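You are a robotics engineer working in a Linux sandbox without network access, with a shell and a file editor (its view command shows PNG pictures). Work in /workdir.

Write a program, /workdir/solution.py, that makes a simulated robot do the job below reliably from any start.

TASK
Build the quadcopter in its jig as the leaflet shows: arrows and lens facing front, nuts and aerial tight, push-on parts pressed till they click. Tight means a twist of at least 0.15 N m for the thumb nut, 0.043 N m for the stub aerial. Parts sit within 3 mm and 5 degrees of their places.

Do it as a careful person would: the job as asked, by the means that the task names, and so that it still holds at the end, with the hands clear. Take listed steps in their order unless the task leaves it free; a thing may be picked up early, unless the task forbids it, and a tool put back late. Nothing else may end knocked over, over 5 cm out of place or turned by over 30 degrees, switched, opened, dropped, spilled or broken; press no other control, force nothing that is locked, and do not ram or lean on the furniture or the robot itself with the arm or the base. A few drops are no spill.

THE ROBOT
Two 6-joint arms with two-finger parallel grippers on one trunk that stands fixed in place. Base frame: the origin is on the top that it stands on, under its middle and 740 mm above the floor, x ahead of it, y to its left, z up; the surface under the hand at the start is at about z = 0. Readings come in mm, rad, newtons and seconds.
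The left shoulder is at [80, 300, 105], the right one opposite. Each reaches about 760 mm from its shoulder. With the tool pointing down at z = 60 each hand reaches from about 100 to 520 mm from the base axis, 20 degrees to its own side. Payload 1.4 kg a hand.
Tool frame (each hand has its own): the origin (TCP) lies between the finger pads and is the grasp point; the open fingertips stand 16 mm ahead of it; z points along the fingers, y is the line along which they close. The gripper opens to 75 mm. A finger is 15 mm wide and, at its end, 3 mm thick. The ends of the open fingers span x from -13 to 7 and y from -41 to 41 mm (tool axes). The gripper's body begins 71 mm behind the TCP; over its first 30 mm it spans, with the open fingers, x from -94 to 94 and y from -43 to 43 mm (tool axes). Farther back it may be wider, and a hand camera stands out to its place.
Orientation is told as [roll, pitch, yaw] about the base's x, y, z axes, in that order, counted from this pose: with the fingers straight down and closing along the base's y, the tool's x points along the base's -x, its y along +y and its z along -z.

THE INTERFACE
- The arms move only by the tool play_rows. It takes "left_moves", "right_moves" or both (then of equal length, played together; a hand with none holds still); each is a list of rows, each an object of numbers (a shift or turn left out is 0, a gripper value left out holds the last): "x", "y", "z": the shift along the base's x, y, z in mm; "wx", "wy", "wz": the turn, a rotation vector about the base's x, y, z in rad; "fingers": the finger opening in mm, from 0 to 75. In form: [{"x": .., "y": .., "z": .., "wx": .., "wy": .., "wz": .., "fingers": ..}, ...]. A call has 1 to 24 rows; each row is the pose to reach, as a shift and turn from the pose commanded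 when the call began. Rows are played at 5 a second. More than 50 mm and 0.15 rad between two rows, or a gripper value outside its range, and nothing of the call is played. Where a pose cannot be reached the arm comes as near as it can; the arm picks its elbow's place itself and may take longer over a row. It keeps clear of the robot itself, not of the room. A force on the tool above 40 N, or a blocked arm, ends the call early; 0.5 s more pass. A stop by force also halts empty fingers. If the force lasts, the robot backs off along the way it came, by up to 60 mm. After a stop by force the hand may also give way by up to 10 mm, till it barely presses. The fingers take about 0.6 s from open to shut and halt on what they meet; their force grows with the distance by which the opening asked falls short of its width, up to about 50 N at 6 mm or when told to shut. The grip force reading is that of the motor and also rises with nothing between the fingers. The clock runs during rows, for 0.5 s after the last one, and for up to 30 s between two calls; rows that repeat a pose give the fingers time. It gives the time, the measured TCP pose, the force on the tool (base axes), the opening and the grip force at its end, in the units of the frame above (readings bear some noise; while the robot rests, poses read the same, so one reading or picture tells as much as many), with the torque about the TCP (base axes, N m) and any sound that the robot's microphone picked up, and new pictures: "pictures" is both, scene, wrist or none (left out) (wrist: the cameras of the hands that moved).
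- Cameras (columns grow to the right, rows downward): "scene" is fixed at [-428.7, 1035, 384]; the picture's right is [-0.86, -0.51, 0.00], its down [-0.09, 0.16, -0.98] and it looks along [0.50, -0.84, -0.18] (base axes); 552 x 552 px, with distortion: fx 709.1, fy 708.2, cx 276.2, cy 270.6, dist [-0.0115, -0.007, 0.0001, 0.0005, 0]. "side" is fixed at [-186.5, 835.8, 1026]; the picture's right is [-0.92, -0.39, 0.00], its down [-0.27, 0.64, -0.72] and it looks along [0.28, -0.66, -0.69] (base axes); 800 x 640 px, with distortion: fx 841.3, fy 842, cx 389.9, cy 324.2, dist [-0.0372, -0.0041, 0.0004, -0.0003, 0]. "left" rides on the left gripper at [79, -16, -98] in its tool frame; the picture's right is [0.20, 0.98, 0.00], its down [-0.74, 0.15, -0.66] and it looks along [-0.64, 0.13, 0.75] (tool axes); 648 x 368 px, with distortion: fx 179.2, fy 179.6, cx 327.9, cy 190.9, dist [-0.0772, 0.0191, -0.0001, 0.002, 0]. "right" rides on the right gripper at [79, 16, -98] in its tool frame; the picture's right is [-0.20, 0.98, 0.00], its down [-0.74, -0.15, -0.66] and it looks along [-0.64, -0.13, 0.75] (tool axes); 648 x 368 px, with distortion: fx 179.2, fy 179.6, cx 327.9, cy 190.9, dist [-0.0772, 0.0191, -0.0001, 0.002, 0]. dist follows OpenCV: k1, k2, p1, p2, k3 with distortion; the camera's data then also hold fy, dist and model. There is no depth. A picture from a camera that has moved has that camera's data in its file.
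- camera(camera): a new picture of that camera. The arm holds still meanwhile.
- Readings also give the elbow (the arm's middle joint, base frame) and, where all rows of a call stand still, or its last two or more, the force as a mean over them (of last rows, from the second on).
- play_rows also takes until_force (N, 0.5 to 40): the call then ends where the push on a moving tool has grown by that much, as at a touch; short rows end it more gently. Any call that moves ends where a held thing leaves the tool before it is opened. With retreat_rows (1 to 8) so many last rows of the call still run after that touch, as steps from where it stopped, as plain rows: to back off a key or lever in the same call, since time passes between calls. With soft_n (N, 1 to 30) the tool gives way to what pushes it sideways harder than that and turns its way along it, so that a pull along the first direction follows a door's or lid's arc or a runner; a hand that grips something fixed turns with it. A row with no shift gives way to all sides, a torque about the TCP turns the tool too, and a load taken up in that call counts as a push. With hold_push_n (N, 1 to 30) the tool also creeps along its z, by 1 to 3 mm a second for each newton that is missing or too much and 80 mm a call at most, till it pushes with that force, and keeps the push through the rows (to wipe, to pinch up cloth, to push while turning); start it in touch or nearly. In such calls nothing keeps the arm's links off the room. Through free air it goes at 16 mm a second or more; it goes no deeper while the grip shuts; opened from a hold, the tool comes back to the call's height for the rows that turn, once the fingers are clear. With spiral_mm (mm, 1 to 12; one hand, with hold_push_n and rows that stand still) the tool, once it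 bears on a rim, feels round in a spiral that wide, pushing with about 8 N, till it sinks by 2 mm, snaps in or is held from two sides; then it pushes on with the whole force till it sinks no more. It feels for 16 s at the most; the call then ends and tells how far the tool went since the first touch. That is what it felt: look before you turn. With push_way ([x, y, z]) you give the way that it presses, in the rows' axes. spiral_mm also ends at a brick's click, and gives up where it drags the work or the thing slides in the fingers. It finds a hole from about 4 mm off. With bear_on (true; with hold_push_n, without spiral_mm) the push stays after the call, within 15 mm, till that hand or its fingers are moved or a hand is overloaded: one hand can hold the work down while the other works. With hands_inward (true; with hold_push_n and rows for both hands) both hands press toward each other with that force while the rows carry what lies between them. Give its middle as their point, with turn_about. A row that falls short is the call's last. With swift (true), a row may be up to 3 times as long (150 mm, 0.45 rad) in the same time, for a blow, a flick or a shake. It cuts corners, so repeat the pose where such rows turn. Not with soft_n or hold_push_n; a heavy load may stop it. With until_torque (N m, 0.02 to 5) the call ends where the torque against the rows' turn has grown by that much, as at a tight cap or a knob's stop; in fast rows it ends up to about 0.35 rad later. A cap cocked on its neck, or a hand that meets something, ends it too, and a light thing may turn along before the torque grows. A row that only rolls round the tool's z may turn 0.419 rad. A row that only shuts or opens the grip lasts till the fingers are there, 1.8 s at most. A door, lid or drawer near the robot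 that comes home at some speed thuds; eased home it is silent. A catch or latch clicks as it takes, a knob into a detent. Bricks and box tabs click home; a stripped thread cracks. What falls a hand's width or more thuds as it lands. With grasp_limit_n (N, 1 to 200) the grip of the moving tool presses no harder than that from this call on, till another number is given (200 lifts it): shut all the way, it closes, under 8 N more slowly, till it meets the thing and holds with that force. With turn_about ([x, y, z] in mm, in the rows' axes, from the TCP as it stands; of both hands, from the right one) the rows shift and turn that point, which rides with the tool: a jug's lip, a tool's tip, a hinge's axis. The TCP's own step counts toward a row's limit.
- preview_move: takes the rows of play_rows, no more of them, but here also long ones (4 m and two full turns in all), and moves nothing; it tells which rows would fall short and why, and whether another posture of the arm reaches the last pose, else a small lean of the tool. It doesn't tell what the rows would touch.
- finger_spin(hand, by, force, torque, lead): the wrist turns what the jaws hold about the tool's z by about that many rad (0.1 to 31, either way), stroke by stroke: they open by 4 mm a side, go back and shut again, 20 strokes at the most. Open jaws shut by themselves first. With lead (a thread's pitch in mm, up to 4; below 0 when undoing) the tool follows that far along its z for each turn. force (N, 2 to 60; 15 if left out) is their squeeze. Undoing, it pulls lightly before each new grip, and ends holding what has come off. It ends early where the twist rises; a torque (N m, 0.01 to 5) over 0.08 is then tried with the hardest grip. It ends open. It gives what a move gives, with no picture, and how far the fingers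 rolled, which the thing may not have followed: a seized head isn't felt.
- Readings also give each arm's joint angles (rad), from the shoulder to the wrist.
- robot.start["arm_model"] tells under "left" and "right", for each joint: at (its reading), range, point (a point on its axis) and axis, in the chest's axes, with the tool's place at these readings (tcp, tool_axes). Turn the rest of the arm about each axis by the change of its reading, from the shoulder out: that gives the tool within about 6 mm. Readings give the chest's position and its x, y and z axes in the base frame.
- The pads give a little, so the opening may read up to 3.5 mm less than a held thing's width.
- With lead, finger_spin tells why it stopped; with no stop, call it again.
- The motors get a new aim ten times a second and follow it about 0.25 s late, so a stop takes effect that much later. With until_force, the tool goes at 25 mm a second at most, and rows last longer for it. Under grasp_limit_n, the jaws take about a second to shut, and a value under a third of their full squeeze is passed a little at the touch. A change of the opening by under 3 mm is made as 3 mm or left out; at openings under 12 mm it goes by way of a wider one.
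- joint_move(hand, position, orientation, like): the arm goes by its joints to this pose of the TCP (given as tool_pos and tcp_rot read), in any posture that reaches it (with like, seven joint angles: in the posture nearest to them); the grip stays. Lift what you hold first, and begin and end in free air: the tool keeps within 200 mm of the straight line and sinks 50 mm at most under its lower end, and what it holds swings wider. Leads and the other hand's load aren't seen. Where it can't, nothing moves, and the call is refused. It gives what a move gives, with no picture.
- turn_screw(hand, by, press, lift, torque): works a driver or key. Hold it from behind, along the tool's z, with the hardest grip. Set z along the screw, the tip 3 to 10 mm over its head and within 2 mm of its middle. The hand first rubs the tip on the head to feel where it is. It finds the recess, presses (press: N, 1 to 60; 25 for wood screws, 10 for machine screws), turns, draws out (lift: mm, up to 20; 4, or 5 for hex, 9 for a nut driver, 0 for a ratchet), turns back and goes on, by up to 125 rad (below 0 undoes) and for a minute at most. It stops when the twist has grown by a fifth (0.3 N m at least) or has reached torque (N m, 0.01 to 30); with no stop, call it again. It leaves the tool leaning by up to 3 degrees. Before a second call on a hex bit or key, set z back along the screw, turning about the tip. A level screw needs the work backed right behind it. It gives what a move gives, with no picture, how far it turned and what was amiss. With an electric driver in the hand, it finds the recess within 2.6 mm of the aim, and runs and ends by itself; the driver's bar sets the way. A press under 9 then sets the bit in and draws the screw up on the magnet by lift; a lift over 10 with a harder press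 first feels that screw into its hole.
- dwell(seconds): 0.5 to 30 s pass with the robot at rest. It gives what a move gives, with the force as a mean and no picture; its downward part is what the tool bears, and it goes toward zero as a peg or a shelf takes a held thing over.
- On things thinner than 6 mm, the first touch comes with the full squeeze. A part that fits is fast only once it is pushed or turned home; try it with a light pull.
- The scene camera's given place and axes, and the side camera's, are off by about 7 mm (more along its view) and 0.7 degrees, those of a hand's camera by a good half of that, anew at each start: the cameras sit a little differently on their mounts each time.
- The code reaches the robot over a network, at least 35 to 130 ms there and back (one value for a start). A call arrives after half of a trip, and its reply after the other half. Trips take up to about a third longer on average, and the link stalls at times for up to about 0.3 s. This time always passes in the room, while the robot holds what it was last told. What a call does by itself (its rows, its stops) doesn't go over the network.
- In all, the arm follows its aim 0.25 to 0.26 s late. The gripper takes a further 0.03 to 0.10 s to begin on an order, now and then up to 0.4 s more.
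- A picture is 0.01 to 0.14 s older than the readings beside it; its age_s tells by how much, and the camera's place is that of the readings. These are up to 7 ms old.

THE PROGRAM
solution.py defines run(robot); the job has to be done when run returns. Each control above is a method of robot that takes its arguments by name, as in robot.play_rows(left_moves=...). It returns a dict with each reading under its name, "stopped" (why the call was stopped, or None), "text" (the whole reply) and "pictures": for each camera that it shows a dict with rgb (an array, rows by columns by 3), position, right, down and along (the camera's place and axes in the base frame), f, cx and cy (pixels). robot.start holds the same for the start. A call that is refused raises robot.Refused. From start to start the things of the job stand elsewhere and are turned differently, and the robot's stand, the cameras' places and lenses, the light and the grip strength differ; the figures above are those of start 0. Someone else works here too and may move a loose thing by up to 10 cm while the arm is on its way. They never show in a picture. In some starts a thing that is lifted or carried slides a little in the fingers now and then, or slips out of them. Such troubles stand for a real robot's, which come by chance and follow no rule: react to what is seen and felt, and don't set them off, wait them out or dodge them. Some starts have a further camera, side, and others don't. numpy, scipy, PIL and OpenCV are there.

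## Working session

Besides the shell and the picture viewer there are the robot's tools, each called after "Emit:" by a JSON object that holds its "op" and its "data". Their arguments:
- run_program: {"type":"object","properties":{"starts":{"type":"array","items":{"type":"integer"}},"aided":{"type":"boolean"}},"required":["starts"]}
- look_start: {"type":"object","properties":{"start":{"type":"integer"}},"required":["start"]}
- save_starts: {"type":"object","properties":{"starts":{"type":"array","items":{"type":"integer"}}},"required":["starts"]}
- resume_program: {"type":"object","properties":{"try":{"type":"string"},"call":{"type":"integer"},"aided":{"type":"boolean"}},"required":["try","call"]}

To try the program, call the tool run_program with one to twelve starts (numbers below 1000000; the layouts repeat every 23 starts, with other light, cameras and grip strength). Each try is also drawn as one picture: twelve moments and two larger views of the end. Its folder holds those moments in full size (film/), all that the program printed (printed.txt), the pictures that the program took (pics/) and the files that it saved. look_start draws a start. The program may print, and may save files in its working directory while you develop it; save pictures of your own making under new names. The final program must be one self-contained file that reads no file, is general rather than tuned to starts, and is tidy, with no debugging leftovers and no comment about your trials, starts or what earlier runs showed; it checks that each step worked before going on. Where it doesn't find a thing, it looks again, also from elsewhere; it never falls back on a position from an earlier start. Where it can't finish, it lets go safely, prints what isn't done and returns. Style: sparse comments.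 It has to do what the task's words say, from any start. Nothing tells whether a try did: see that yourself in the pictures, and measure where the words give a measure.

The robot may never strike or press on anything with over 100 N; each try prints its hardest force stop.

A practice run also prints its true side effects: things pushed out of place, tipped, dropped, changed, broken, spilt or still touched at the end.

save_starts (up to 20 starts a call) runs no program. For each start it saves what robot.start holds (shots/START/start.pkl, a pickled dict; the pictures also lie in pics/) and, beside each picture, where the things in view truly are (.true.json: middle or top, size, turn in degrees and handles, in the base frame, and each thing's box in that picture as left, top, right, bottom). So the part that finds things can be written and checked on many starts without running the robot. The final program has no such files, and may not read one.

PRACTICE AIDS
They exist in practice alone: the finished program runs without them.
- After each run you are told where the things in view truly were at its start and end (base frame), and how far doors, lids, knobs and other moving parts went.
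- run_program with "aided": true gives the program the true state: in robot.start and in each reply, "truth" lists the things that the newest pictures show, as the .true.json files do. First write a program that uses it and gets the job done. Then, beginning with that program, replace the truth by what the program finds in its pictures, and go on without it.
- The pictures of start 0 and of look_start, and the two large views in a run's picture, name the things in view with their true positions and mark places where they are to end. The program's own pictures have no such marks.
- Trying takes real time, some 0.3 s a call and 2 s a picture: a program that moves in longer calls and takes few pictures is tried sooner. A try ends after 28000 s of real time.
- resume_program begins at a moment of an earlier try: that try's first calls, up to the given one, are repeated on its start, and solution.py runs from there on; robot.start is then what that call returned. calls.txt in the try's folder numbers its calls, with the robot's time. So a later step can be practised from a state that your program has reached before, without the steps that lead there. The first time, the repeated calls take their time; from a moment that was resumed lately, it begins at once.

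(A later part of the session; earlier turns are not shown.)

```bash
cd /workdir; cat src/i_plan.py src/j_goals.py src/k_handle.py
```

```text
# ---------------------------------------------------------------- planning grasps

# The fingers close along axis on point, reach depth past it and stay floor above the table. A hold with a
# penalty only serves for carrying. What is held is either round about the part's z, and may then be taken from
# any side, or has faces: their normal and how far they are apart.
Hold = collections.namedtuple('Hold', 'point axis width depth floor penalty any_side faces', defaults=[0, False, None])
# A leg takes a part from source to target, where it lies in the way rest; None leaves that to chance.
Leg = collections.namedtuple('Leg', 'cost hand hold grasp source target rest last')
ALONG_X, ALONG_Y, ALONG_Z = (1, 0, 0), (0, 1, 0), (0, 0, 1)


def by_faces(point, axis, width, depth, floor, penalty=0):
    return Hold(point, axis, width, depth, floor, penalty, faces=(axis, width))


HOLDS = {ARM: [by_faces((x, 0, 4.2), ALONG_Y, 16.2, 4, 0.3, 0.3 * (x != -70)) for x in (-70, -83, -50, -28)]
         + [Hold((0, 0, 15), ALONG_Y, 23.4, 8, 5.5, 0.1, True)],
         BOARD: [by_faces((0, 0, 10.5), axis, 27, 7, 4) for axis in (ALONG_X, ALONG_Y)],
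         NUT: [Hold((0, 0, 14.3), ALONG_Y, 25, 7, 5, 0, True)],
         CONTROLLER: [by_faces((0, 0, 6.5), axis, 32, 6, 1.2) for axis in (ALONG_X, ALONG_Y)],
         DOME: [Hold((0, 0, 20), ALONG_Y, 55, 10, 8, 0, True)],
         BATTERY: [by_faces((0, 0, 18), ALONG_X, 29, 7, 10), by_faces((0, 0, 18), ALONG_Y, 56, 7, 10)]
         + [by_faces((0, y, 18), ALONG_X, 29, 7, 4, 0.3) for y in (-18, 18)],
         NOSE: [by_faces((0, 0, 15), ALONG_Y, 21.9, 7, 7.5), by_faces((-3.5, 0, 16), ALONG_X, 27, 7, 4, 0.3)],
         PUCK: [Hold((0, 0, 28.5), ALONG_Y, 25.8, 7, 10, 0, True), Hold((0, 0, 7), ALONG_Y, 17.3, 6, 3, 0.3),
                by_faces((0, 0, 17), ALONG_Z, 35, 6, 3, 0.5)],
         AERIAL: [Hold((0, 0, 36), ALONG_Y, 12.7, 11, 10, 0, True), Hold((0, 0, 18), ALONG_Y, 13.5, 6, 3, 0.3)],
         TEAL_PROP: [Hold((0, 0, 10), ALONG_Y, 12, 6, 4), Hold((0, 0, 10), ALONG_Y, 12, 6, 1, 0.2),
                     Hold((0, 0, 11.5), ALONG_Y, 12, 4, 7.2, 0.3, True)]}
HOLDS[ORANGE_PROP] = HOLDS[TEAL_PROP]
SCREWED = (NUT, AERIAL)
HOVER, FINGER_END, REGRASP_COST = 22, 15.8, 4
SPOTS = grid((110, -420), (440, 421), 12).reshape(-1, 2)
LAST_RESORTS = sorted(itertools.product((0, 3, 7, 14), (0, 0.15, -0.15, 0.3, -0.3, 0.5, -0.5)), key=lambda way: way[0] + 35 * abs(way[1]))


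def opening(hold, taking):
    return min(hold.width + (14 if taking and not hold.penalty else 9), 75)


@functools.cache
def holds(kind, rest, rough):
    """The proper holds, or the rough ones, which may also be askew."""
    if not rough:
        return [hold for hold in HOLDS[kind] if not hold.penalty]
    R, found = kind.rests[rest][:3, :3], []
    for hold in HOLDS[kind]:
        any_way = hold.any_side and abs(R[2, 2]) > 0.9
        turns = (0,) if any_way and not kind.fold else range(0, 180, 15) if any_way else (0, -14, 14, -28, 28, -42, 42)
        for turn, cant in itertools.product(np.array(turns) * DEG, (0, -0.25, 0.25)):
            axis, askew = rz(turn) @ R @ hold.axis, 0 if any_way else abs(turn)
            found.append(hold._replace(axis=tuple(unit(axis + cant * UP) @ R), floor=min(hold.floor, 7.2),
                                       width=hold.width / np.cos(askew) + 14 * np.tan(askew) + 12 * abs(cant),
                                       penalty=0.1 + hold.penalty + 4 * askew + 8 * abs(cant)))
    return found


def alone(kind, T):
    return Heights(0, [apply(T, s.points) for s in kind.model.solids])


@functools.lru_cache(1)
def alone_at_rest(kind, rest):
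    return alone(kind, kind.rests[rest])


def approaches(T, own, hold, tilts, floor=0.7):
    """Tool poses, in the frame of a part that lies at T, that take it by a hold. own is the map of its heights."""
    point, axis, found = apply(T, hold.point), T[:3, :3] @ hold.axis, []
    body = np.vstack([finger_points(FINGER_ROOT, hold.width + 2), finger_points(FINGER_TIP, hold.width + 5), *HAND.values()])
    for y, tilt in itertools.product((axis, -axis) if abs(axis[2]) < 0.3 else (), tilts * DEG):
        z = unit(y * y[2] - UP)
        R = np.c_[np.cross(y, z), y, z] @ ry(tilt)
        spare = point[2] - floor - 6.2 * abs(np.sin(tilt)) - abs(y[2]) * opening(hold, True) / 2
        depth = min(hold.depth, spare / -R[2, 2])
        tool = pose(point + (depth - FINGER_END) * R[:, 2], R)
        if depth > 1 and own.above(apply(tool, body), 0).min() > -0.5:
            found.append(inv(T) @ tool)
    return np.array(found).reshape(-1, 4, 4)


@functools.cache
def grasps(kind, rest, hold):
    tilts = np.arange(-54, 55, 6) if hold.penalty else np.arange(-36, 37, 9) if rest == 0 else np.r_[-48:-31:2, -14, 0, 14, 32:49:2]
    return approaches(kind.rests[rest], alone_at_rest(kind, rest), hold, tilts, hold.floor if rest == 0 else 0.7)


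def pinches(kind, T):
    """Holds between any opposite faces of a part that lies at T, also with the edges of the pads."""
    found = []
    for point, normal, _ in zip(*speckles(kind, 900)):
        far = np.full(1, 1e5)
        opposite = kind.model.cast(kind.middle + point - 200 * normal, normal[None], far)[1][0]
        width, slope = 200 - far[0], abs(T[2, :3] @ normal)
        centre = point - normal * width / 2
        if opposite @ normal < -0.95 and 7 < width < 62 and slope < 0.3:
            found.append(by_faces(kind.middle + centre, normal, width, 5, 0, 0.1 + norm(np.cross(centre, normal)) / 12 + 4 * slope))
    kept = []
    for hold in sorted(found, key=lambda hold: hold.penalty):
        away = [norm(hold.point - other.point) for other in kept if abs(hold.axis @ other.axis) > 0.9]
        if len(away) < 8 and min(away, default=9) > 2.5:
            kept.append(hold)
    return [hold._replace(point=hold.point + aside * np.cross(T[2, :3], hold.axis), penalty=hold.penalty + abs(aside) / 2)
            for hold in kept for aside in (0, -3.5, 3.5)]


def twins(kind, T):
    """The poses in which a part looks as it does at T."""
    n = kind.fold or (24 if abs(T[2, 2]) > 0.7 else 1)
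    return np.array([T @ pose(R=rz(2 * PI * k / n)) for k in range(n)])


def best_spots(room):
    """Those of the spots that have room, spread over where the arms work best."""
    for wish in (170, 0), (200, 80), (200, -80), (320, 210), (320, -210), (270, 0), (230, 180), (230, -180):
        merit = np.where(room > 9, np.minimum(room, 45) - 0.3 * norm(SPOTS - wish), -np.inf)
        if np.isfinite(merit.max()):
            yield SPOTS[merit.argmax()]
            room = np.where(norm(SPOTS - SPOTS[merit.argmax()]) < 35, 0, room)


class Planner:
    """Finds the cheapest way to bring a part to its goal, if need be by putting it down and taking it anew.

    places are the poses in which a leg can end, first those at the goal, and to_go what is left to pay from each.
    """

    def __init__(self, cell, part, goal, to_come=()):
        self.cell, self.part, self.kind = cell, part, part.kind
        self.heights = cell.heights_without(part, to_come)
        self.places = twins(self.kind, goal)
        self.ends = len(self.places)
        self.rests, self.to_go = np.zeros(self.ends, int), np.zeros(self.ends)

    def costs(self, hand, poses, grasp, gap, lean, hover=HOVER):
        """For each grasp (rows) and pose of the part: how awkward it is to hold it there."""
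        tools = poses @ grasp[:, None]
        q, above = hand.readings(tools), hand.readings(pose(hover * UP) @ tools)
        ease = np.minimum(hand.slack(q), hand.slack(above))
        cost, good = np.full(ease.shape, np.inf), ease > 0.035
        if good.any():
            frames = hand.frames(q[good])
            free, snug, roomy = (self.heights.room(hand.side, frames, gap, extra) > -0.2 for extra in (-5, 0, 4))
            own = np.minimum(off_itself(hand.side, q[good], gap), off_itself(hand.side, above[good], gap))
            free &= (apart(frames, self.cell.other(hand).frames(PARKED)) > 8) & (own > -6)
            failures = sum(abs(q[good] - bad).max(1) < 0.2 for bad in hand.failed)
            cost[good] = np.where(free, 0.06 / ease[good] + 1.5 * ~roomy + 15 * ~snug + 6 * failures
                                  + 4 * (own < 9) + 10 * (own < 5) + lean * (1 + tools[good][:, 2, 2]), np.inf)
        return cost

    def onward(self, hand, hold, grasp, rest):
        """The cost of bringing the part, so held, to each of the places."""
        ends, gap = self.places[:self.ends], opening(hold, False)
        fitting = np.full((len(grasp), self.ends), np.inf)
        if rest == 0 and not hold.penalty:
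            fitting = self.costs(hand, ends, grasp, gap + 5 * (self.kind in SCREWED), 30, ENTRY[self.kind] + 8)
            if self.kind in SCREWED:
                ahead, behind = (np.cumprod([np.roll(fitting < 15, way * k, 1) for k in range(16)], 0).sum(0) for way in (1, -1))
                fitting = np.where((np.minimum(ahead, behind) > 1) & (ahead + behind > 5), fitting + 40 / (ahead + behind + 1), np.inf)
        return np.c_[fitting, self.costs(hand, self.places[self.ends:], grasp, gap, 8) + REGRASP_COST]

    def free_room(self):
        return cv2.distanceTransform(np.uint8((self.heights.map < 20) & self.cell.top), cv2.DIST_L2, 3)

    def stations(self):
        """Ways to put the part down in free places."""
        kind, free, found = self.kind, self.free_room(), []
        for rest in {0, self.part.rest}:
            for turn in np.arange(12 // len(twins(kind, kind.rests[rest])) or 1) * PI / 6:
                outline = cv2.convexHull(np.float32(apply(resting(kind, rest, (0, 0), turn), kind.skin)[:, :2]))[:, 0]
                outline = np.vstack([outline, (outline + np.roll(outline, 1, 0)) / 2, outline / 2])
                room = Heights.lookup(free, SPOTS[:, None] + outline).min(1)
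                found += [(rest, twins(kind, resting(kind, rest, spot, turn))) for spot in best_spots(room)]
        return found

    def add_stations(self):
        found = self.stations()
        owner = np.repeat(range(len(found)), [len(poses) for _, poses in found])
        spots, rests, moves = np.concatenate([poses for _, poses in found]), np.array([r for r, _ in found])[owner], []
        self.places, self.rests = np.r_[self.places, spots], np.r_[self.rests, rests]
        for hand, rest in itertools.product(self.cell.hands, set(rests)):
            for hold in holds(self.kind, rest, False):
                grasp = grasps(self.kind, rest, hold)
                if len(grasp):
                    take = self.costs(hand, spots[rests == rest], grasp, opening(hold, True), 8)
                    moves.append((owner[rests == rest], take, self.onward(hand, hold, grasp, rest)))
        left = np.full(len(found), np.inf)
        for _ in range(4):
            self.to_go = np.r_[np.zeros(self.ends), left[owner]]
            for owners, take, onward in moves:
                np.minimum.at(left, owners, (take + (onward + self.to_go).min(1)[:, None]).min(0))

    def best_leg(self, rough=False):
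        sources, rest, options, legs = twins(self.kind, self.part.T), self.part.rest, [], []
        for hand, hold in itertools.product(self.cell.hands, holds(self.kind, rest, rough)):
            grasp = grasps(self.kind, rest, hold)
            take = self.costs(hand, sources, grasp, opening(hold, True), 8) + hold.penalty
            able = np.isfinite(take).any(1)
            if able.any():
                options.append((take.min(), hand, hold, grasp[able], take[able]))
        for least, hand, hold, grasp, take in sorted(options, key=lambda option: option[0]):
            if not rough or len(legs) < 6:
                total = take.min(1)[:, None] + self.onward(hand, hold, grasp, rest) + self.to_go
                g, k = np.unravel_index(total.argmin(), total.shape)
                if np.isfinite(total[g, k]):
                    legs.append(Leg(total[g, k], hand, hold, grasp[g], sources[take[g].argmin()], self.places[k],
                                    self.rests[k], k < self.ends))
        return min(legs, key=lambda leg: leg.cost, default=None)

    def first_leg(self, aside=False):
        """With aside, or for a perched part, this leg ends on the table."""
        aside = aside or self.part.perched
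        leg = None if aside else self.best_leg()
        if leg is None or leg.cost > REGRASP_COST + 1.5:
            self.add_stations()
            self.to_go[:self.ends] = np.inf if aside else 0
            leg = self.best_leg()
        if leg is None or leg.cost > 20:
            leg = min(filter(None, [leg, self.best_leg(rough=True)]), key=lambda leg: leg.cost, default=None)
        return leg

    def righting_leg(self, daring):
        """A leg that turns a fallen part as far upright as a hand can, and leaves it to settle as it will.

        The more daring, the higher over the table it may be let go for that.
        """
        kind, T, legs = self.kind, self.part.T, []
        spots = list(best_spots(Heights.lookup(self.free_room(), SPOTS) - 0.8 * kind.radius))[:5]
        if not spots:
            return None
        ways = list(itertools.product(np.arange(-75, 76, 5) * DEG, range(14, 50 + 8 * daring, 5)))
        tools = np.array([[pose([*spot, height], R) for R in [rz(turn * PI / 4) @ ry(tilt) @ DOWN for turn in range(8)]
                           for spot in spots] for tilt, height in ways])
        own = alone(kind, T)
        options = [(hold, approaches(T, own, hold, np.arange(-56, 57, 4))) for hold in pinches(kind, T)]
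        for hand in self.cell.hands:
            leaving = self.costs(hand, tools.reshape(-1, 4, 4), np.eye(4)[None], 45, 2).reshape(len(ways), -1)
            best = tools[np.arange(len(ways)), leaving.argmin(1)]
            for hold, grasp in (option for option in options if len(option[1])):
                places = best @ np.linalg.inv(grasp)[:, None]
                drop = (places[..., 2, :3] @ kind.skin.T).min(-1) + places[..., 2, 3]
                total = (self.costs(hand, T[None], grasp, opening(hold, True), 2) + hold.penalty + leaving.min(1)
                         + np.maximum(np.arccos(np.clip(places[..., 2, 2], -1, 1)) / DEG - 15, 0) / 3
                         + np.where((drop > -5) & (drop < 45), abs(drop) / (2 + daring ** 2 / 2), np.inf))
                g, k = np.unravel_index(total.argmin(), total.shape)
                if np.isfinite(total[g, k]):
                    legs.append(Leg(total[g, k], hand, hold, grasp[g], T, places[g, k], None, False))
        return min(legs, key=lambda leg: leg.cost, default=None)

    def next_leg(self, daring):
        if self.part.rest in self.kind.usual:
            return self.first_leg() or self.righting_leg(daring)
        return self.righting_leg(daring) or self.first_leg()

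    def way_down(self, leg, grasp):
        """Where best to put the part down, given how it truly lies in the fingers; if need be it leans or drops a little."""
        self.add_stations()
        for drop, lean in LAST_RESORTS:
            places = self.places[self.ends:] @ pose(R=rot(lean * grasp[:3, 1]))
            places[:, 2, 3] += drop - placed(places, self.kind.model.corners)[..., 2].min(1)
            total = self.costs(leg.hand, places, grasp[None], opening(leg.hold, False), 8)[0] + np.minimum(self.to_go[self.ends:], 50)
            k = total.argmin()
            if np.isfinite(total[k]):
                return leg._replace(grasp=grasp, target=places[k], rest=self.rests[self.ends + k], last=False)
        raise Fault(f'there is no place to put the {self.kind.name} down')


# ---------------------------------------------------------------- the leaflet

def seat(x, y, z, turn=0.0):
    return pose((x, y, DECK + z), rz(turn))


# host is the step whose part carries this one; None stands for the base plate.
Step = collections.namedtuple('Step', 'kind seat host', defaults=[None])
ARM_SEATS = [seat(79.9 * a, 79.9 * b, 0, np.arctan2(b, a)) for a, b in CORNERS]
STEPS = ([Step(ARM, T) for T in ARM_SEATS] + [Step(BOARD, seat(0, 0, 5.3))]
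         + [Step(NUT, seat(STUD * a, STUD * b, 7.8)) for a, b in CORNERS]
         + [Step(CONTROLLER, seat(0, 0, 18.5), 4), Step(DOME, seat(0, 0, 7.8), 4), Step(BATTERY, seat(68.8, 0, 0)),
            Step(NOSE, seat(-62.7, 0, 0)), Step(PUCK, seat(0, MAST, 0)), Step(AERIAL, seat(0, -MAST, 6.4))]
         + [Step(TEAL_PROP if k % 2 else ORANGE_PROP, T @ pose(20.8 * UP), k) for k, T in enumerate(ARM_SEATS)])
CLAMPED, BOLTED = 6, 9
# How high over its seat a part first meets what guides it.
ENTRY = {ARM: 20.8, BOARD: 15.5, NUT: 13, CONTROLLER: 5.6, DOME: 20.1, BATTERY: 7.9, NOSE: 5.2, PUCK: 10, AERIAL: 5.8,
         TEAL_PROP: 7, ORANGE_PROP: 7}


# ---------------------------------------------------------------- taking and leaving parts

class Handler:
    """Takes parts from the table and puts them down on it."""

    def __init__(self, cell):
        self.cell = cell

    def tool_for(self, hand, T, bias=np.eye(4)):
        """The tool pose that has the held part at T; bias corrects the hand's own reckoning."""
        return inv(bias) @ T @ inv(self.cell.cal.mount(hand.side) @ hand.grip)

    def held_at(self, hand, bias=np.eye(4)):
        return bias @ hand.camera() @ hand.grip

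    def descend(self, hand, tool):
        """Brings the open fingers down round a part; where they are to reach the table, till they touch it."""
        for height, stride in ((6, 10), (0, 3)):
            T = shifted(tool, height * UP)
            hand.line(T, stride)
            for tries_left in (2, 1, 0):
                hand.settle(T, 1.0 if height else 0.8, 2)
                if norm(gap_between(hand.tool(), T)[:3]) < 3:
                    break
                if hand.force[2] > 5 or not tries_left:
                    note('blocked', gap_between(hand.tool(), tool), hand, said(hand))
                    raise Fault(f'the {hand.side} hand has met something')
        if apply(tool, finger_points(FINGER_TIP, hand.gap))[:, 2].min() < 1.5 and hand.force[2] < 2.5:
            hand.line(shifted(tool, -1.3 * UP), 2)

    def as_gripped(self, hand, T, hold):
        """The pose of a part once the fingers have centred it, and whether they have also squared it."""
        tool, point = hand.tool(), apply(T, hold.point)
        y, square = tool[:3, 1], hold.faces is not None and hand.gap < hold.faces[1] + 0.5
        axis = T[:3, :3] @ hold.faces[0] if square else y if hold.faces else unit(y - T[:3, 2] * (T[:3, 2] @ y))
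        turn = np.cross(axis * np.sign(axis @ y), y)
        return pose(point + y * ((tool[:3, 3] - point) @ y), rot(unit(turn) * np.arcsin(norm(turn)))) @ pose(-point) @ T, square

    def take(self, part, leg, fussy=True):
        cell, hand, hold = self.cell, leg.hand, leg.hold
        view = cell.look_at(hand, part.middle(), 200)
        part.T = leg.source
        if view and not cell.review(view, part.middle()):
            raise Moved('something has been moved')
        hand.fingers(opening(hold, True))
        cell.travel(hand, hand.readings(shifted(part.T @ leg.grasp, HOVER * UP)))
        view = cell.look(hand)
        seen = refit(view, part, cell.standing(part), 4, 6)
        note('hover', view, seen, gap_between(seen.T, part.T), hand)
        better = not part.perched and other_way(view, seen, cell.standing(part))
        if better and norm(gap_between(better.T, seen.T)[3:]) > 0.5:
            part.T, part.rest = better.T, better.rest
            cell.remap()
            raise Moved(f'the {part.kind.name} lies in another way than it seemed')
        if seen.is_gone() or fussy and not seen.seems_there():
            cell.find_again([part], [view])
            raise Moved(f'the {part.kind.name} is not where it was')
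        part.T = seen.T if seen.support > 0.3 else part.T
        self.descend(hand, part.T @ leg.grasp)
        hand.fingers(0)
        if not (5 if hold.penalty else hold.width - 4.5) < hand.gap < hold.width + 2:
            raise Fault(f'the fingers have shut on {hand.gap:.0f} mm, which is not the {part.kind.name}')
        T, square = self.as_gripped(hand, part.T, hold)
        view = cell.look(hand)
        seen = refit(view, Part(part.kind, T), cell.standing(part), 3, 3, 0.35 if square else 4)
        note('closed', view, seen, gap_between(seen.T, T), hand, gap_between(part.T @ leg.grasp, hand.tool()))
        hand.grip = inv(view.T) @ (seen.T if seen.support > 0.25 else T)
        hand.load, hand.hold, hand.held_gap, part.state = part, hold, hand.gap, 'held'
        if hold.penalty or part.perched:
            self.check_grip(hand, view, cell.standing())
        cell.remap()
        hand.rise(HOVER)

    def check_grip(self, hand, view, scene):
        """Finds the held part anew, and tells how far it has slid in the fingers."""
        kind, axes, was = hand.load.kind, (view.T @ inv(self.cell.cal.mount(hand.side)))[:3, :3], view.T @ hand.grip
        scene, tries = backdrop(scene, was[:3, 3], 220), []
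        pivot = (view.T @ inv(self.cell.cal.mount(hand.side)) @ [0, 0, FINGER_END - 5, 1])[:3]
        for swing, wide in [(0, 0), (0, 1), (-0.15, 1), (0.15, 1), (-0.35, 1), (0.35, 1)]:
            seen = Part(kind, pose(pivot, rot(swing * axes[:, 1])) @ pose(-pivot) @ was)
            seen.spread = spread_of((3, 1, 3), (3, 8, 5), axes) if wide else spread_of((0.4, 0.3, 0.4), 0.4, axes)
            fit([view], [seen, *scene], (5, 3, 2, 1.5) if wide else (2, 1.5), 8 * wide)
            judge(view, seen, scene)
            tries.append((seen.support + 0.5 * seen.match - 0.12 * wide - 0.15 * abs(swing), seen))
            if wide and tries[0][0] > max(tries[1][0], 0.35):
                break
        seen = max(tries, key=lambda t: t[0])[1]
        slid = norm(apply(seen.T, kind.model.corners) - apply(was, kind.model.corners)).max() * (seen is not tries[0][1])
        note('held', view, seen, gap_between(seen.T, was), np.round([t[0] for t in tries], 2), 'slid %.1f' % slid)
        hand.grip = inv(view.T) @ seen.T if slid else hand.grip
        return slid

    def leave(self, hand, T, rest, state):
        part, hand.load = hand.load, None
        part.T, part.rest, part.state, part.perched = T, rest, state, False
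        self.cell.remap()

    def let_go(self, hand, gap, T, rest, state):
        self.leave(hand, T, rest, state)
        hand.fingers(gap)
        hand.rise(HOVER)

    def put_down(self, leg, goal):
        cell, hand, part = self.cell, leg.hand, leg.hand.load
        for _ in range(2):
            grasp = inv(cell.cal.mount(hand.side) @ hand.grip)
            if leg.rest is None and not leg.last:
                T = leg.target @ leg.grasp @ inv(grasp)
                leg = leg._replace(grasp=grasp, target=shifted(T, max(-apply(T, part.model.corners)[:, 2].min(), 0) * UP))
            elif leg.last or norm(gap_between(grasp, leg.grasp)[3:]) > 5 * DEG:
                leg = Planner(cell, part, goal).way_down(leg, grasp)
            cell.travel(hand, hand.readings(shifted(self.tool_for(hand, leg.target), HOVER * UP)))
            if self.check_grip(hand, cell.look(hand), cell.standing()) < 3:
                break
        tool = self.tool_for(hand, leg.target)
        hand.line(shifted(tool, 4 * UP))
        hand.settle(shifted(tool, 4 * UP), 1.0, 2)
        hand.line(shifted(tool, -2 * UP), 2)
        note('down', gap_between(hand.tool(), tool), hand)
        rest = leg.rest or 0
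        self.let_go(hand, opening(leg.hold, False), laid_flat(part.kind, rest, leg.target), rest, 'loose')
        view = cell.look(hand)
        seen = refit(view, part, cell.standing(part), 3, 5)
        note('left', view, seen, gap_between(seen.T, part.T))
        if leg.rest is None or seen.is_gone():
            cell.find_again([part], [view])
        elif seen.seems_there():
            part.T = seen.T
            cell.remap()

    def back_off(self, hand):
        """Leaves the hand a little higher than it was, and open unless it holds a part."""
        part = hand.load
        if part and hand.gap < hand.held_gap - 6:
            hand.load, part.T, part.state = None, pose(hand.tool()[:3, 3] * [1, 1, 0]), 'loose'
            self.cell.find_again([part], [self.cell.look(hand)])
        elif self.cell.room(hand, hand.q) < 6:
            hand.relax()
            if not part:
                hand.fingers(min(hand.gap + 10, 75))
            hand.rise(HOVER)
```

```bash
cd /workdir; cat src/l_fit.py
```

```text
# ---------------------------------------------------------------- fitting parts

Thread = collections.namedtuple('Thread', 'length pitch twist')
THREADS = {NUT: Thread(5.0, 0.8, 0.22), AERIAL: Thread(2.1, 0.7, 0.08)}
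PROPS = (TEAL_PROP, ORANGE_PROP)
PUSHED = (CONTROLLER, DOME, NOSE, PUCK, *PROPS)
PLAY_IN_JIG = spread_of((0.7, 0.7, 0.05), (0.05, 0.05, 1.2))
PLAY_ON_STUDS = spread_of((1.8, 1.8, 0.1), (0.1, 0.1, 2))
TRIALS = [(0, 0), (0, 0), (0, 0), (1.5, 0), (-1.5, 0), (0, 1.5), (0, -1.5)]
STIRS = [(4, 2.5), (6, 3)]
BOXES = {BATTERY: (14.35, 28, 0), NOSE: (9.9, 10.95, 0)}
# How a box goes into its pocket: its lean, and its lowest corner's offset outwards and over the rim.
LEANING = [(0.25, -2, 3), (0.25, -2, -3.3), (0.25, 3.3, -3.3), (0, 3, -4.3)]
SLACK = 1.4


def arc(a, b, step):
    """Angles from a to b that slow down at the end."""
    shares = np.linspace(0, 1, int(abs(b - a) / step) + 2)[1:-1]
    return a + (b - a) * np.r_[shares, (shares[-1:] + 3) / 4, 1]


class Fitter(Handler):
    """Brings held parts to their seats.

    fast lists the parts that can no longer shift on the base plate; host is the one of them that is to carry the next.
    sighted holds the last seen poses of the host, the base plate and the jig, as the hand reckons them.
    """

    def __init__(self, cell):
        super().__init__(cell)
        self.fast, self.host, self.frame, self.sighted = [], None, PLATE, []

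    def aim_at(self, host, but=None):
        own = inv(self.cell.jig.T)
        solids = [s.moved(own @ part.T) for part in self.fast if part not in (host, but) for s in part.model.solids]
        self.host, self.frame = host, Model(PLATE.solids + solids, 1.5)

    def jig_scene(self, but=None):
        jig = self.cell.jig
        rest = [part for part in self.cell.standing(but)[1:] if part not in self.fast]
        return ([Body(self.host.model, self.host.T, PLAY_ON_STUDS)] if self.host else []) + [
            Body(self.frame, jig.T, PLAY_IN_JIG), Body(STAND, jig.T), *backdrop(rest, jig.T[:3, 3], 200)]

    def sight(self, hand):
        """The correction to the hand's own reckoning, from a look at the jig, and how far its load has slid."""
        view, scene = self.cell.look(hand), self.jig_scene()
        view.spread, expected = spread_of(1.5, 0.3), scene[0].T
        view.riders += [(hand.load.model, hand.grip)] if hand.load else []
        fit([view], scene, (4, 2.5, 1.5))
        note('jig', view, scene[0], gap_between(view.T, hand.camera()), gap_between(scene[0].T, expected))
        view.spread, view.riders = None, view.riders[:1]
        self.sighted = [hand.camera() @ inv(view.T) @ body.T for body in scene[:3]]
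        return expected @ inv(self.sighted[0]), self.check_grip(hand, view, scene) if hand.load else 0

    def height(self, hand, goal, bias):
        return self.held_at(hand, bias)[2, 3] - goal[2, 3]

    def stir(self, hand, aim, bias, reach, press):
        """Slides the held part round on what it has come to rest on, bearing down lightly, so that it drops in."""
        centre = self.tool_for(hand, shifted(aim, (self.height(hand, aim, bias) - press) * UP), bias)
        way = [reach * share * rz(k * PI / 4 + reach)[0] for k, share in enumerate(np.linspace(0.4, 1, 20))]
        hand.play(hand.readings(np.array([shifted(centre, shift) for shift in way])))
        note(' stirred', gap_between(self.held_at(hand, bias), aim), hand)

    def lean_in(self, hand, aim, bias, attempt):
        """Slides a box's lowest corner into that of its pocket and stands it up there, if there is room to lean it."""
        kind, ways = hand.load.kind, []
        for out in np.c_[CORNERS, np.zeros(4)] if kind in BOXES else ():
            corner, axis = out * BOXES[kind], unit(np.cross(UP, out))
            tools = np.array([self.tool_for(hand, aim @ pose(corner + push * out + (ENTRY[kind] + z) * UP, rot(lean * axis))
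                                            @ pose(-corner), bias) for lean, push, z in LEANING])
            q = hand.readings(tools)
            if hand.slack(q).min() > 0.02 and self.cell.heights.room(hand.side, hand.frames(q[1:3]), hand.gap, 0).min() > -0.2:
                ways.append(tools)
        if ways:
            above, *inside = sorted(ways, key=lambda tools: tools[0, 2, 2])[attempt % len(ways)]
            hand.line(above)
            hand.settle(above, 0.8, 2)
            for tool in inside:
                hand.line(tool, 2)
                note(' lean', gap_between(hand.tool(), tool), hand)
        return bool(ways)

    def lower(self, hand, aim, bias, low, high):
        """Lowers the held part towards low, and tells whether it has got under high without slipping off sideways."""
        for stirring in (None, *STIRS):
            if stirring:
                self.stir(hand, aim, bias, *stirring)
            hand.line(self.tool_for(hand, shifted(aim, low * UP), bias), 2)
            note('lowered', gap_between(self.held_at(hand, bias), aim), hand, said(hand))
            if self.height(hand, aim, bias) < high:
                return norm((self.held_at(hand, bias) - aim)[:2, 3]) < 3.6
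        return False

    def entries(self, hand, goal, fussy):
        """Sets the held part onto what guides it, time after time; yields whenever it seems to have gone on."""
        kind = hand.load.kind
        entry, rest = ENTRY[kind], THREADS[kind].length if kind in THREADS else 1.2 * (kind in PUSHED)
        stages = [(entry - 5.5, entry - 2.5)] * (entry - rest > 6) + [(rest - 3, min(rest + 2.2, (rest + entry) / 2 - 0.2))]
        self.cell.travel(hand, hand.readings(self.tool_for(hand, shifted(goal, (entry + 9) * UP))))
        (bias, slid), misjudged = self.sight(hand), np.zeros(3)
        for attempt, trial in enumerate(TRIALS):
            if slid > 2.5 and fussy:
                raise Fault(f'the {kind.name} has slid in the fingers')
            aim = shifted(goal, np.r_[trial, 0])
            above = shifted(aim, (entry + 2.5) * UP)
            hand.line(self.tool_for(hand, above, bias))
            hand.settle(self.tool_for(hand, above, bias), 1.2, 1)
            bias, slid = self.sight(hand)
            bias = shifted(bias, -misjudged)
            if not self.lean_in(hand, aim, bias, attempt):
                hand.settle(self.tool_for(hand, above, bias), 0.5, 4)
                note('lined up', gap_between(self.held_at(hand, bias), goal), misjudged)
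            went_on = all(self.lower(hand, aim, bias, *stage) for stage in stages)
            # A part that comes to rest on top of its pins shows how the camera has misjudged the depth.
            off, ray = (self.held_at(hand, bias) - aim)[:3, 3], (goal - hand.camera())[:3, 3]
            if kind in (CONTROLLER, *PROPS) and 2.2 < off[2] < entry + 1.5 and norm(off[:2]) < 4.6:
                misjudged += 0.7 * (off[2] - entry + 1.5) * ray / ray[2]
            if went_on:
                yield bias, attempt
            hand.line(shifted(hand.tool(), (entry + 2.5 - self.height(hand, goal, bias)) * UP), 4)

    def push(self, hand, forces):
        """Pushes straight down, ever harder, till it clicks or the fingers slide."""
        start, sunk = hand.tool(), 0
        for force in forces:
            if self.clicked(hand) or sunk > 3.5 + 0.15 * force:
                break
            sunk = start[2, 3] - hand.bear_down(shifted(start, -sunk * UP), force)
            note(' push', force, 'sunk %.1f' % sunk, gap_between(hand.tool(), start), hand, said(hand))
        hand.bear_down(shifted(start, -np.clip(sunk, 0, 1.5) * UP), 0.5)
        return self.clicked(hand)

    def clicked(self, hand):
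        return any('snap' in sound or 'click' in sound for sound in hand.sounds)

    def press_from_above(self, hand, part):
        """Presses with the fingertips on a part that stands in its place."""
        gap = 7 * (part.kind in PROPS)
        top = part.model.corners[:, 2].max() - 0.3 * gap
        tools = np.array([pose((top + 6 * abs(np.sin(tilt))) * UP, rz(turn) @ ry(tilt) @ DOWN) @ pose(-FINGER_END * UP)
                          for tilt in np.arange(-3, 4) * 0.15 for turn in np.arange(24) * PI / 12])
        cost = Planner(self.cell, part, part.T).costs(hand, part.T[None], tools, gap, 60, 14)[:, 0]
        tool = part.T @ tools[(cost + np.nan_to_num(abs(hand.readings(part.T @ tools) - hand.q)).max(1)).argmin()]
        self.cell.travel(hand, hand.readings(shifted(tool, 14 * UP)))
        hand.fingers(gap)
        tool = inv(self.sight(hand)[0]) @ tool
        hand.line(shifted(tool, 4 * UP))
        hand.settle(shifted(tool, 4 * UP))
        hand.line(shifted(tool, -2 * UP), 2)
        self.push(hand, (9, 16, 21, 25, 29, 33))
        hand.rise(HOVER)
        return self.clicked(hand)

    def turning(self, hand, kind, seat, seated):
        """The postures, by clockwise angle and height, that turn a part on its stud, and the angles' free range.

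        seat and seated are the poses of the part and the tool at the thread's end, as the hand reckons them.
        """
        def postures(angles, heights):
            return hand.readings(np.array([pose(seat[:3, 3] + z * UP, rz(-a)) @ pose(-seat[:3, 3]) @ seated
                                           for a, z in np.broadcast(angles, heights)]))

        angles = np.arange(-4.2, 4.21, 0.1)
        q = postures(angles, 0)
        free = hand.slack(q) > 0.035
        free[free] = self.cell.heights.room(hand.side, hand.frames(q[free]), opening(HOLDS[kind][0], True), -1) > -0.2
        return (postures, angles[~free & (angles < -0.25)].max(initial=-4.2) + 0.1,
                angles[~free & (angles > 0.25)].min(initial=4.2) - 0.1)

    def screw(self, hand, kind, seat, seated, length):
        """Runs a part down so much of its thread, stroke by stroke, till the twist has risen twice at the same spot."""
        thread, width, wide = THREADS[kind], HOLDS[kind][0].width, opening(HOLDS[kind][0], True) - 1
        postures, first, last = self.turning(hand, kind, seat, seated)
        home, whole = 2 * PI / thread.pitch * np.array([length, thread.length])
        angle, turned, rises, tight = 0, 0, 0, False
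        while not tight and turned < 2 * whole and hand.gap > width - 6:
            near = rises or turned + last - angle > home - 2
            way = arc(angle, last, 0.09 if near else 0.24)
            heights = np.maximum(length - (turned + way - angle) * thread.pitch / 2 / PI, 0) - 2 * (turned < 5)
            rose = hand.play(postures(way, heights), swift=not near, until_torque=thread.twist * (1 if near else 1.5))
            reached = wrap(heading(seated) - heading(hand.tool()) - (angle + last) / 2) + (angle + last) / 2
            rises = (rises + 1 if reached - angle < 0.6 else 1) if rose else 0
            note(' stroke', 'turned %.2f' % (turned + reached - angle), hand, hand.reply[hand.side + '_torque'], said(hand)[:70])
            if rose and reached < last - 0.1:
                way = arc(reached, min(reached + 0.3, last), 0.06)
                hand.play(postures(way, heights[0]))
                reached = way[-1]
                note(' stroke', 'on', hand, hand.reply[hand.side + '_torque'], said(hand)[:70])
            turned += reached - angle
            tight = rises > (1 if turned >= 0.9 * home else 5)
            if not tight:
                angle = max(first, reached - 1.3) if rose else first
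                back = postures(np.r_[[reached] * 2, arc(reached, angle, 0.24), [angle] * 4], max(heights[-1], 0))
                hand.play(back, {0: wide, len(back) - 3: 0}, swift=True)
        hand.fingers(wide)
        hand.rise(HOVER)
        return tight

    def reach_round(self, hand, hold, T, grasp):
        """Brings the open fingers down round a fitted part, and returns its pose as the hand reckons it."""
        self.cell.travel(hand, hand.readings(shifted(T @ grasp, HOVER * UP)))
        hand.fingers(opening(hold, True))
        T = inv(self.sight(hand)[0]) @ T
        self.descend(hand, T @ grasp)
        return T

    def reach_round_thread(self, hand, part):
        hold, plan = HOLDS[part.kind][0], Planner(self.cell, part, part.T)
        grasp = grasps(part.kind, 0, hold)
        cost = plan.onward(hand, hold, grasp, 0)
        g, k = np.unravel_index(cost.argmin(), cost.shape)
        seat = self.reach_round(hand, hold, plan.places[k], grasp[g])
        return seat, seat @ grasp[g]

    def screw_again(self, hand, part):
        poses = self.reach_round_thread(hand, part)
        hand.fingers(0)
        return self.screw(hand, part.kind, *poses, 0)

    def slacken(self, hand, nut):
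        postures, first, last = self.turning(hand, NUT, *self.reach_round_thread(hand, nut))
        start = np.clip(first + SLACK, 0, last)
        ahead = np.r_[arc(0, start, 0.12), [start] * 4]
        hand.play(postures(np.r_[ahead, arc(start, max(start - SLACK, first), 0.12)], 0), {len(ahead) - 3: 0})
        hand.fingers(opening(HOLDS[NUT][0], True))
        hand.rise(HOVER)

    def straighten(self, arm, seat, plate_in_jig):
        """Swings a loose motor arm to its seat on the base plate, and on to where that is with the plate as given."""
        hold, plan = HOLDS[ARM][-1], Planner(self.cell, arm, arm.T)
        grasp = grasps(ARM, 0, hold)
        cost = np.array([plan.costs(hand, arm.T[None], grasp, opening(hold, True), 30)[:, 0] for hand in self.cell.hands])
        h, g = np.unravel_index(cost.argmin(), cost.shape)
        if np.isfinite(cost[h, g]):
            hand = self.cell.hands[h]
            self.aim_at(arm)
            self.reach_round(hand, hold, arm.T, grasp[g])
            hand.fingers(0)
            _, plate, jig = self.sighted
            for T in (plate, jig @ plate_in_jig):
                hand.settle(T @ seat @ grasp[g], 0.4)
                note(' straightened', gap_between(hand.tool(), T @ seat @ grasp[g]), hand, gap_between(inv(jig) @ plate, plate_in_jig))
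            hand.fingers(opening(hold, True))
            hand.rise(HOVER)
            arm.T = self.cell.jig.T @ seat

    def fit_part(self, leg, fussy):
        """Fits the held part, and tells whether it has been felt or heard to go home."""
        hand, goal, part = leg.hand, leg.target, leg.hand.load
        hand.sounds = []
        for bias, attempt in self.entries(hand, goal, fussy):
            if part.kind in THREADS:
                seated = self.tool_for(hand, goal, bias)
                self.leave(hand, goal, 0, 'fitted')
                return self.screw(hand, part.kind, inv(bias) @ goal, seated, THREADS[part.kind].length)
            home = part.kind not in PUSHED or self.push(hand, (8, 13, 17, 20, 23))
            if home or self.height(hand, goal, bias) < 1 + attempt / 4:
                self.let_go(hand, opening(leg.hold, False), goal, 0, 'fitted')
                return home or self.clicked(hand)
        raise Fault(f'the {part.kind.name} does not go into its place')

    def seen_in_place(self, view, part):
        seen, scene = Part(part.kind, part.T), self.jig_scene(part)
        seen.spread, view.spread = spread_of((1.5, 1.5, 1.5), (1, 1, 2)), spread_of(1.5, 0.3)
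        fit([view], [*scene, seen], (4, 2.5, 1.5))
        judge(view, seen, scene)
        note('fitted', view, seen, gap_between(seen.T, scene[0].T @ inv(self.host.T if self.host else self.cell.jig.T) @ part.T))
        return seen.shown > 0.15 and seen.extent > 40 and seen.support + max(seen.match, 0) > 0.3

    def stays_in_place(self, hand, part):
        """Looks whether a part sits where it was left. It counts as lost only once it has been found elsewhere."""
        cell, views = self.cell, []
        for slant in (None, 0.2, 0.65):
            view = cell.look(hand) if slant is None else cell.look_at(hand, part.middle(), 190, slant)
            if view and self.seen_in_place(view, part):
                return True
            views += filter(None, [view])
        cell.find_again([part], views)
        cell.parts = [other for other in cell.parts if not (other.perched and norm(other.middle() - part.middle()) < 4)]
        if cell.missing(part.kind):
            cell.parts.append(part)
            cell.remap()
        return part in cell.parts

    def swung_arms(self, views, scene):
        """The motor arms, each swung round its stud as suits the views best."""
        tries = []
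        for swing in np.arange(-3, 4) * 2 * DEG:
            tries.append([])
            for seat in ARM_SEATS:
                T = scene[0].T @ seat @ pose((-STUD_TO_MOTOR, 0, 0), rz(swing)) @ pose((STUD_TO_MOTOR, 0, 0))
                way = 2 * DEG * np.r_[STUD_TO_MOTOR * T[:3, 1], UP]
                tries[-1].append(Body(ARM.model, T, spread_of((0.7, 0.7, 0.1), (0.1, 0.1, 0.4)) + np.outer(way, way)))
            fit(views, tries[-1] + [Body(body.model, body.T, tracked=False) for body in scene], (3, 2, 1.5))
        return [max(arms, key=lambda arm: arm.support) for arms in zip(*tries)]

    def measure(self, parts, hand):
        """Finds how the arms and the board truly sit on the base plate, and tells how that lies in the jig."""
        cell, jig = self.cell, self.cell.jig.T
        views = list(filter(None, (cell.look_at(hand, jig[:3, 3] + DECK * UP, 190, slant) for slant in (0.1, 0.65))))
        scene = [Body(self.frame, jig, PLAY_IN_JIG), Body(STAND, jig), Body(BOARD.model, parts[4].T, PLAY_ON_STUDS)]
        for view in views:
            view.spread = spread_of(1.5, 0.3)
        fit(views, scene + [Body(ARM.model, arm.T, tracked=False) for arm in parts[:4]], (5, 3, 2, 1.5))
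        for view in views:
            view.spread = None
        for part, body in zip(parts, self.swung_arms(views, scene) + scene[2:]):
            T = jig @ inv(scene[0].T) @ body.T
            note('measured', part.kind.name, body, gap_between(T, part.T))
            part.T = T
        cell.remap()
        return inv(jig) @ scene[0].T
```

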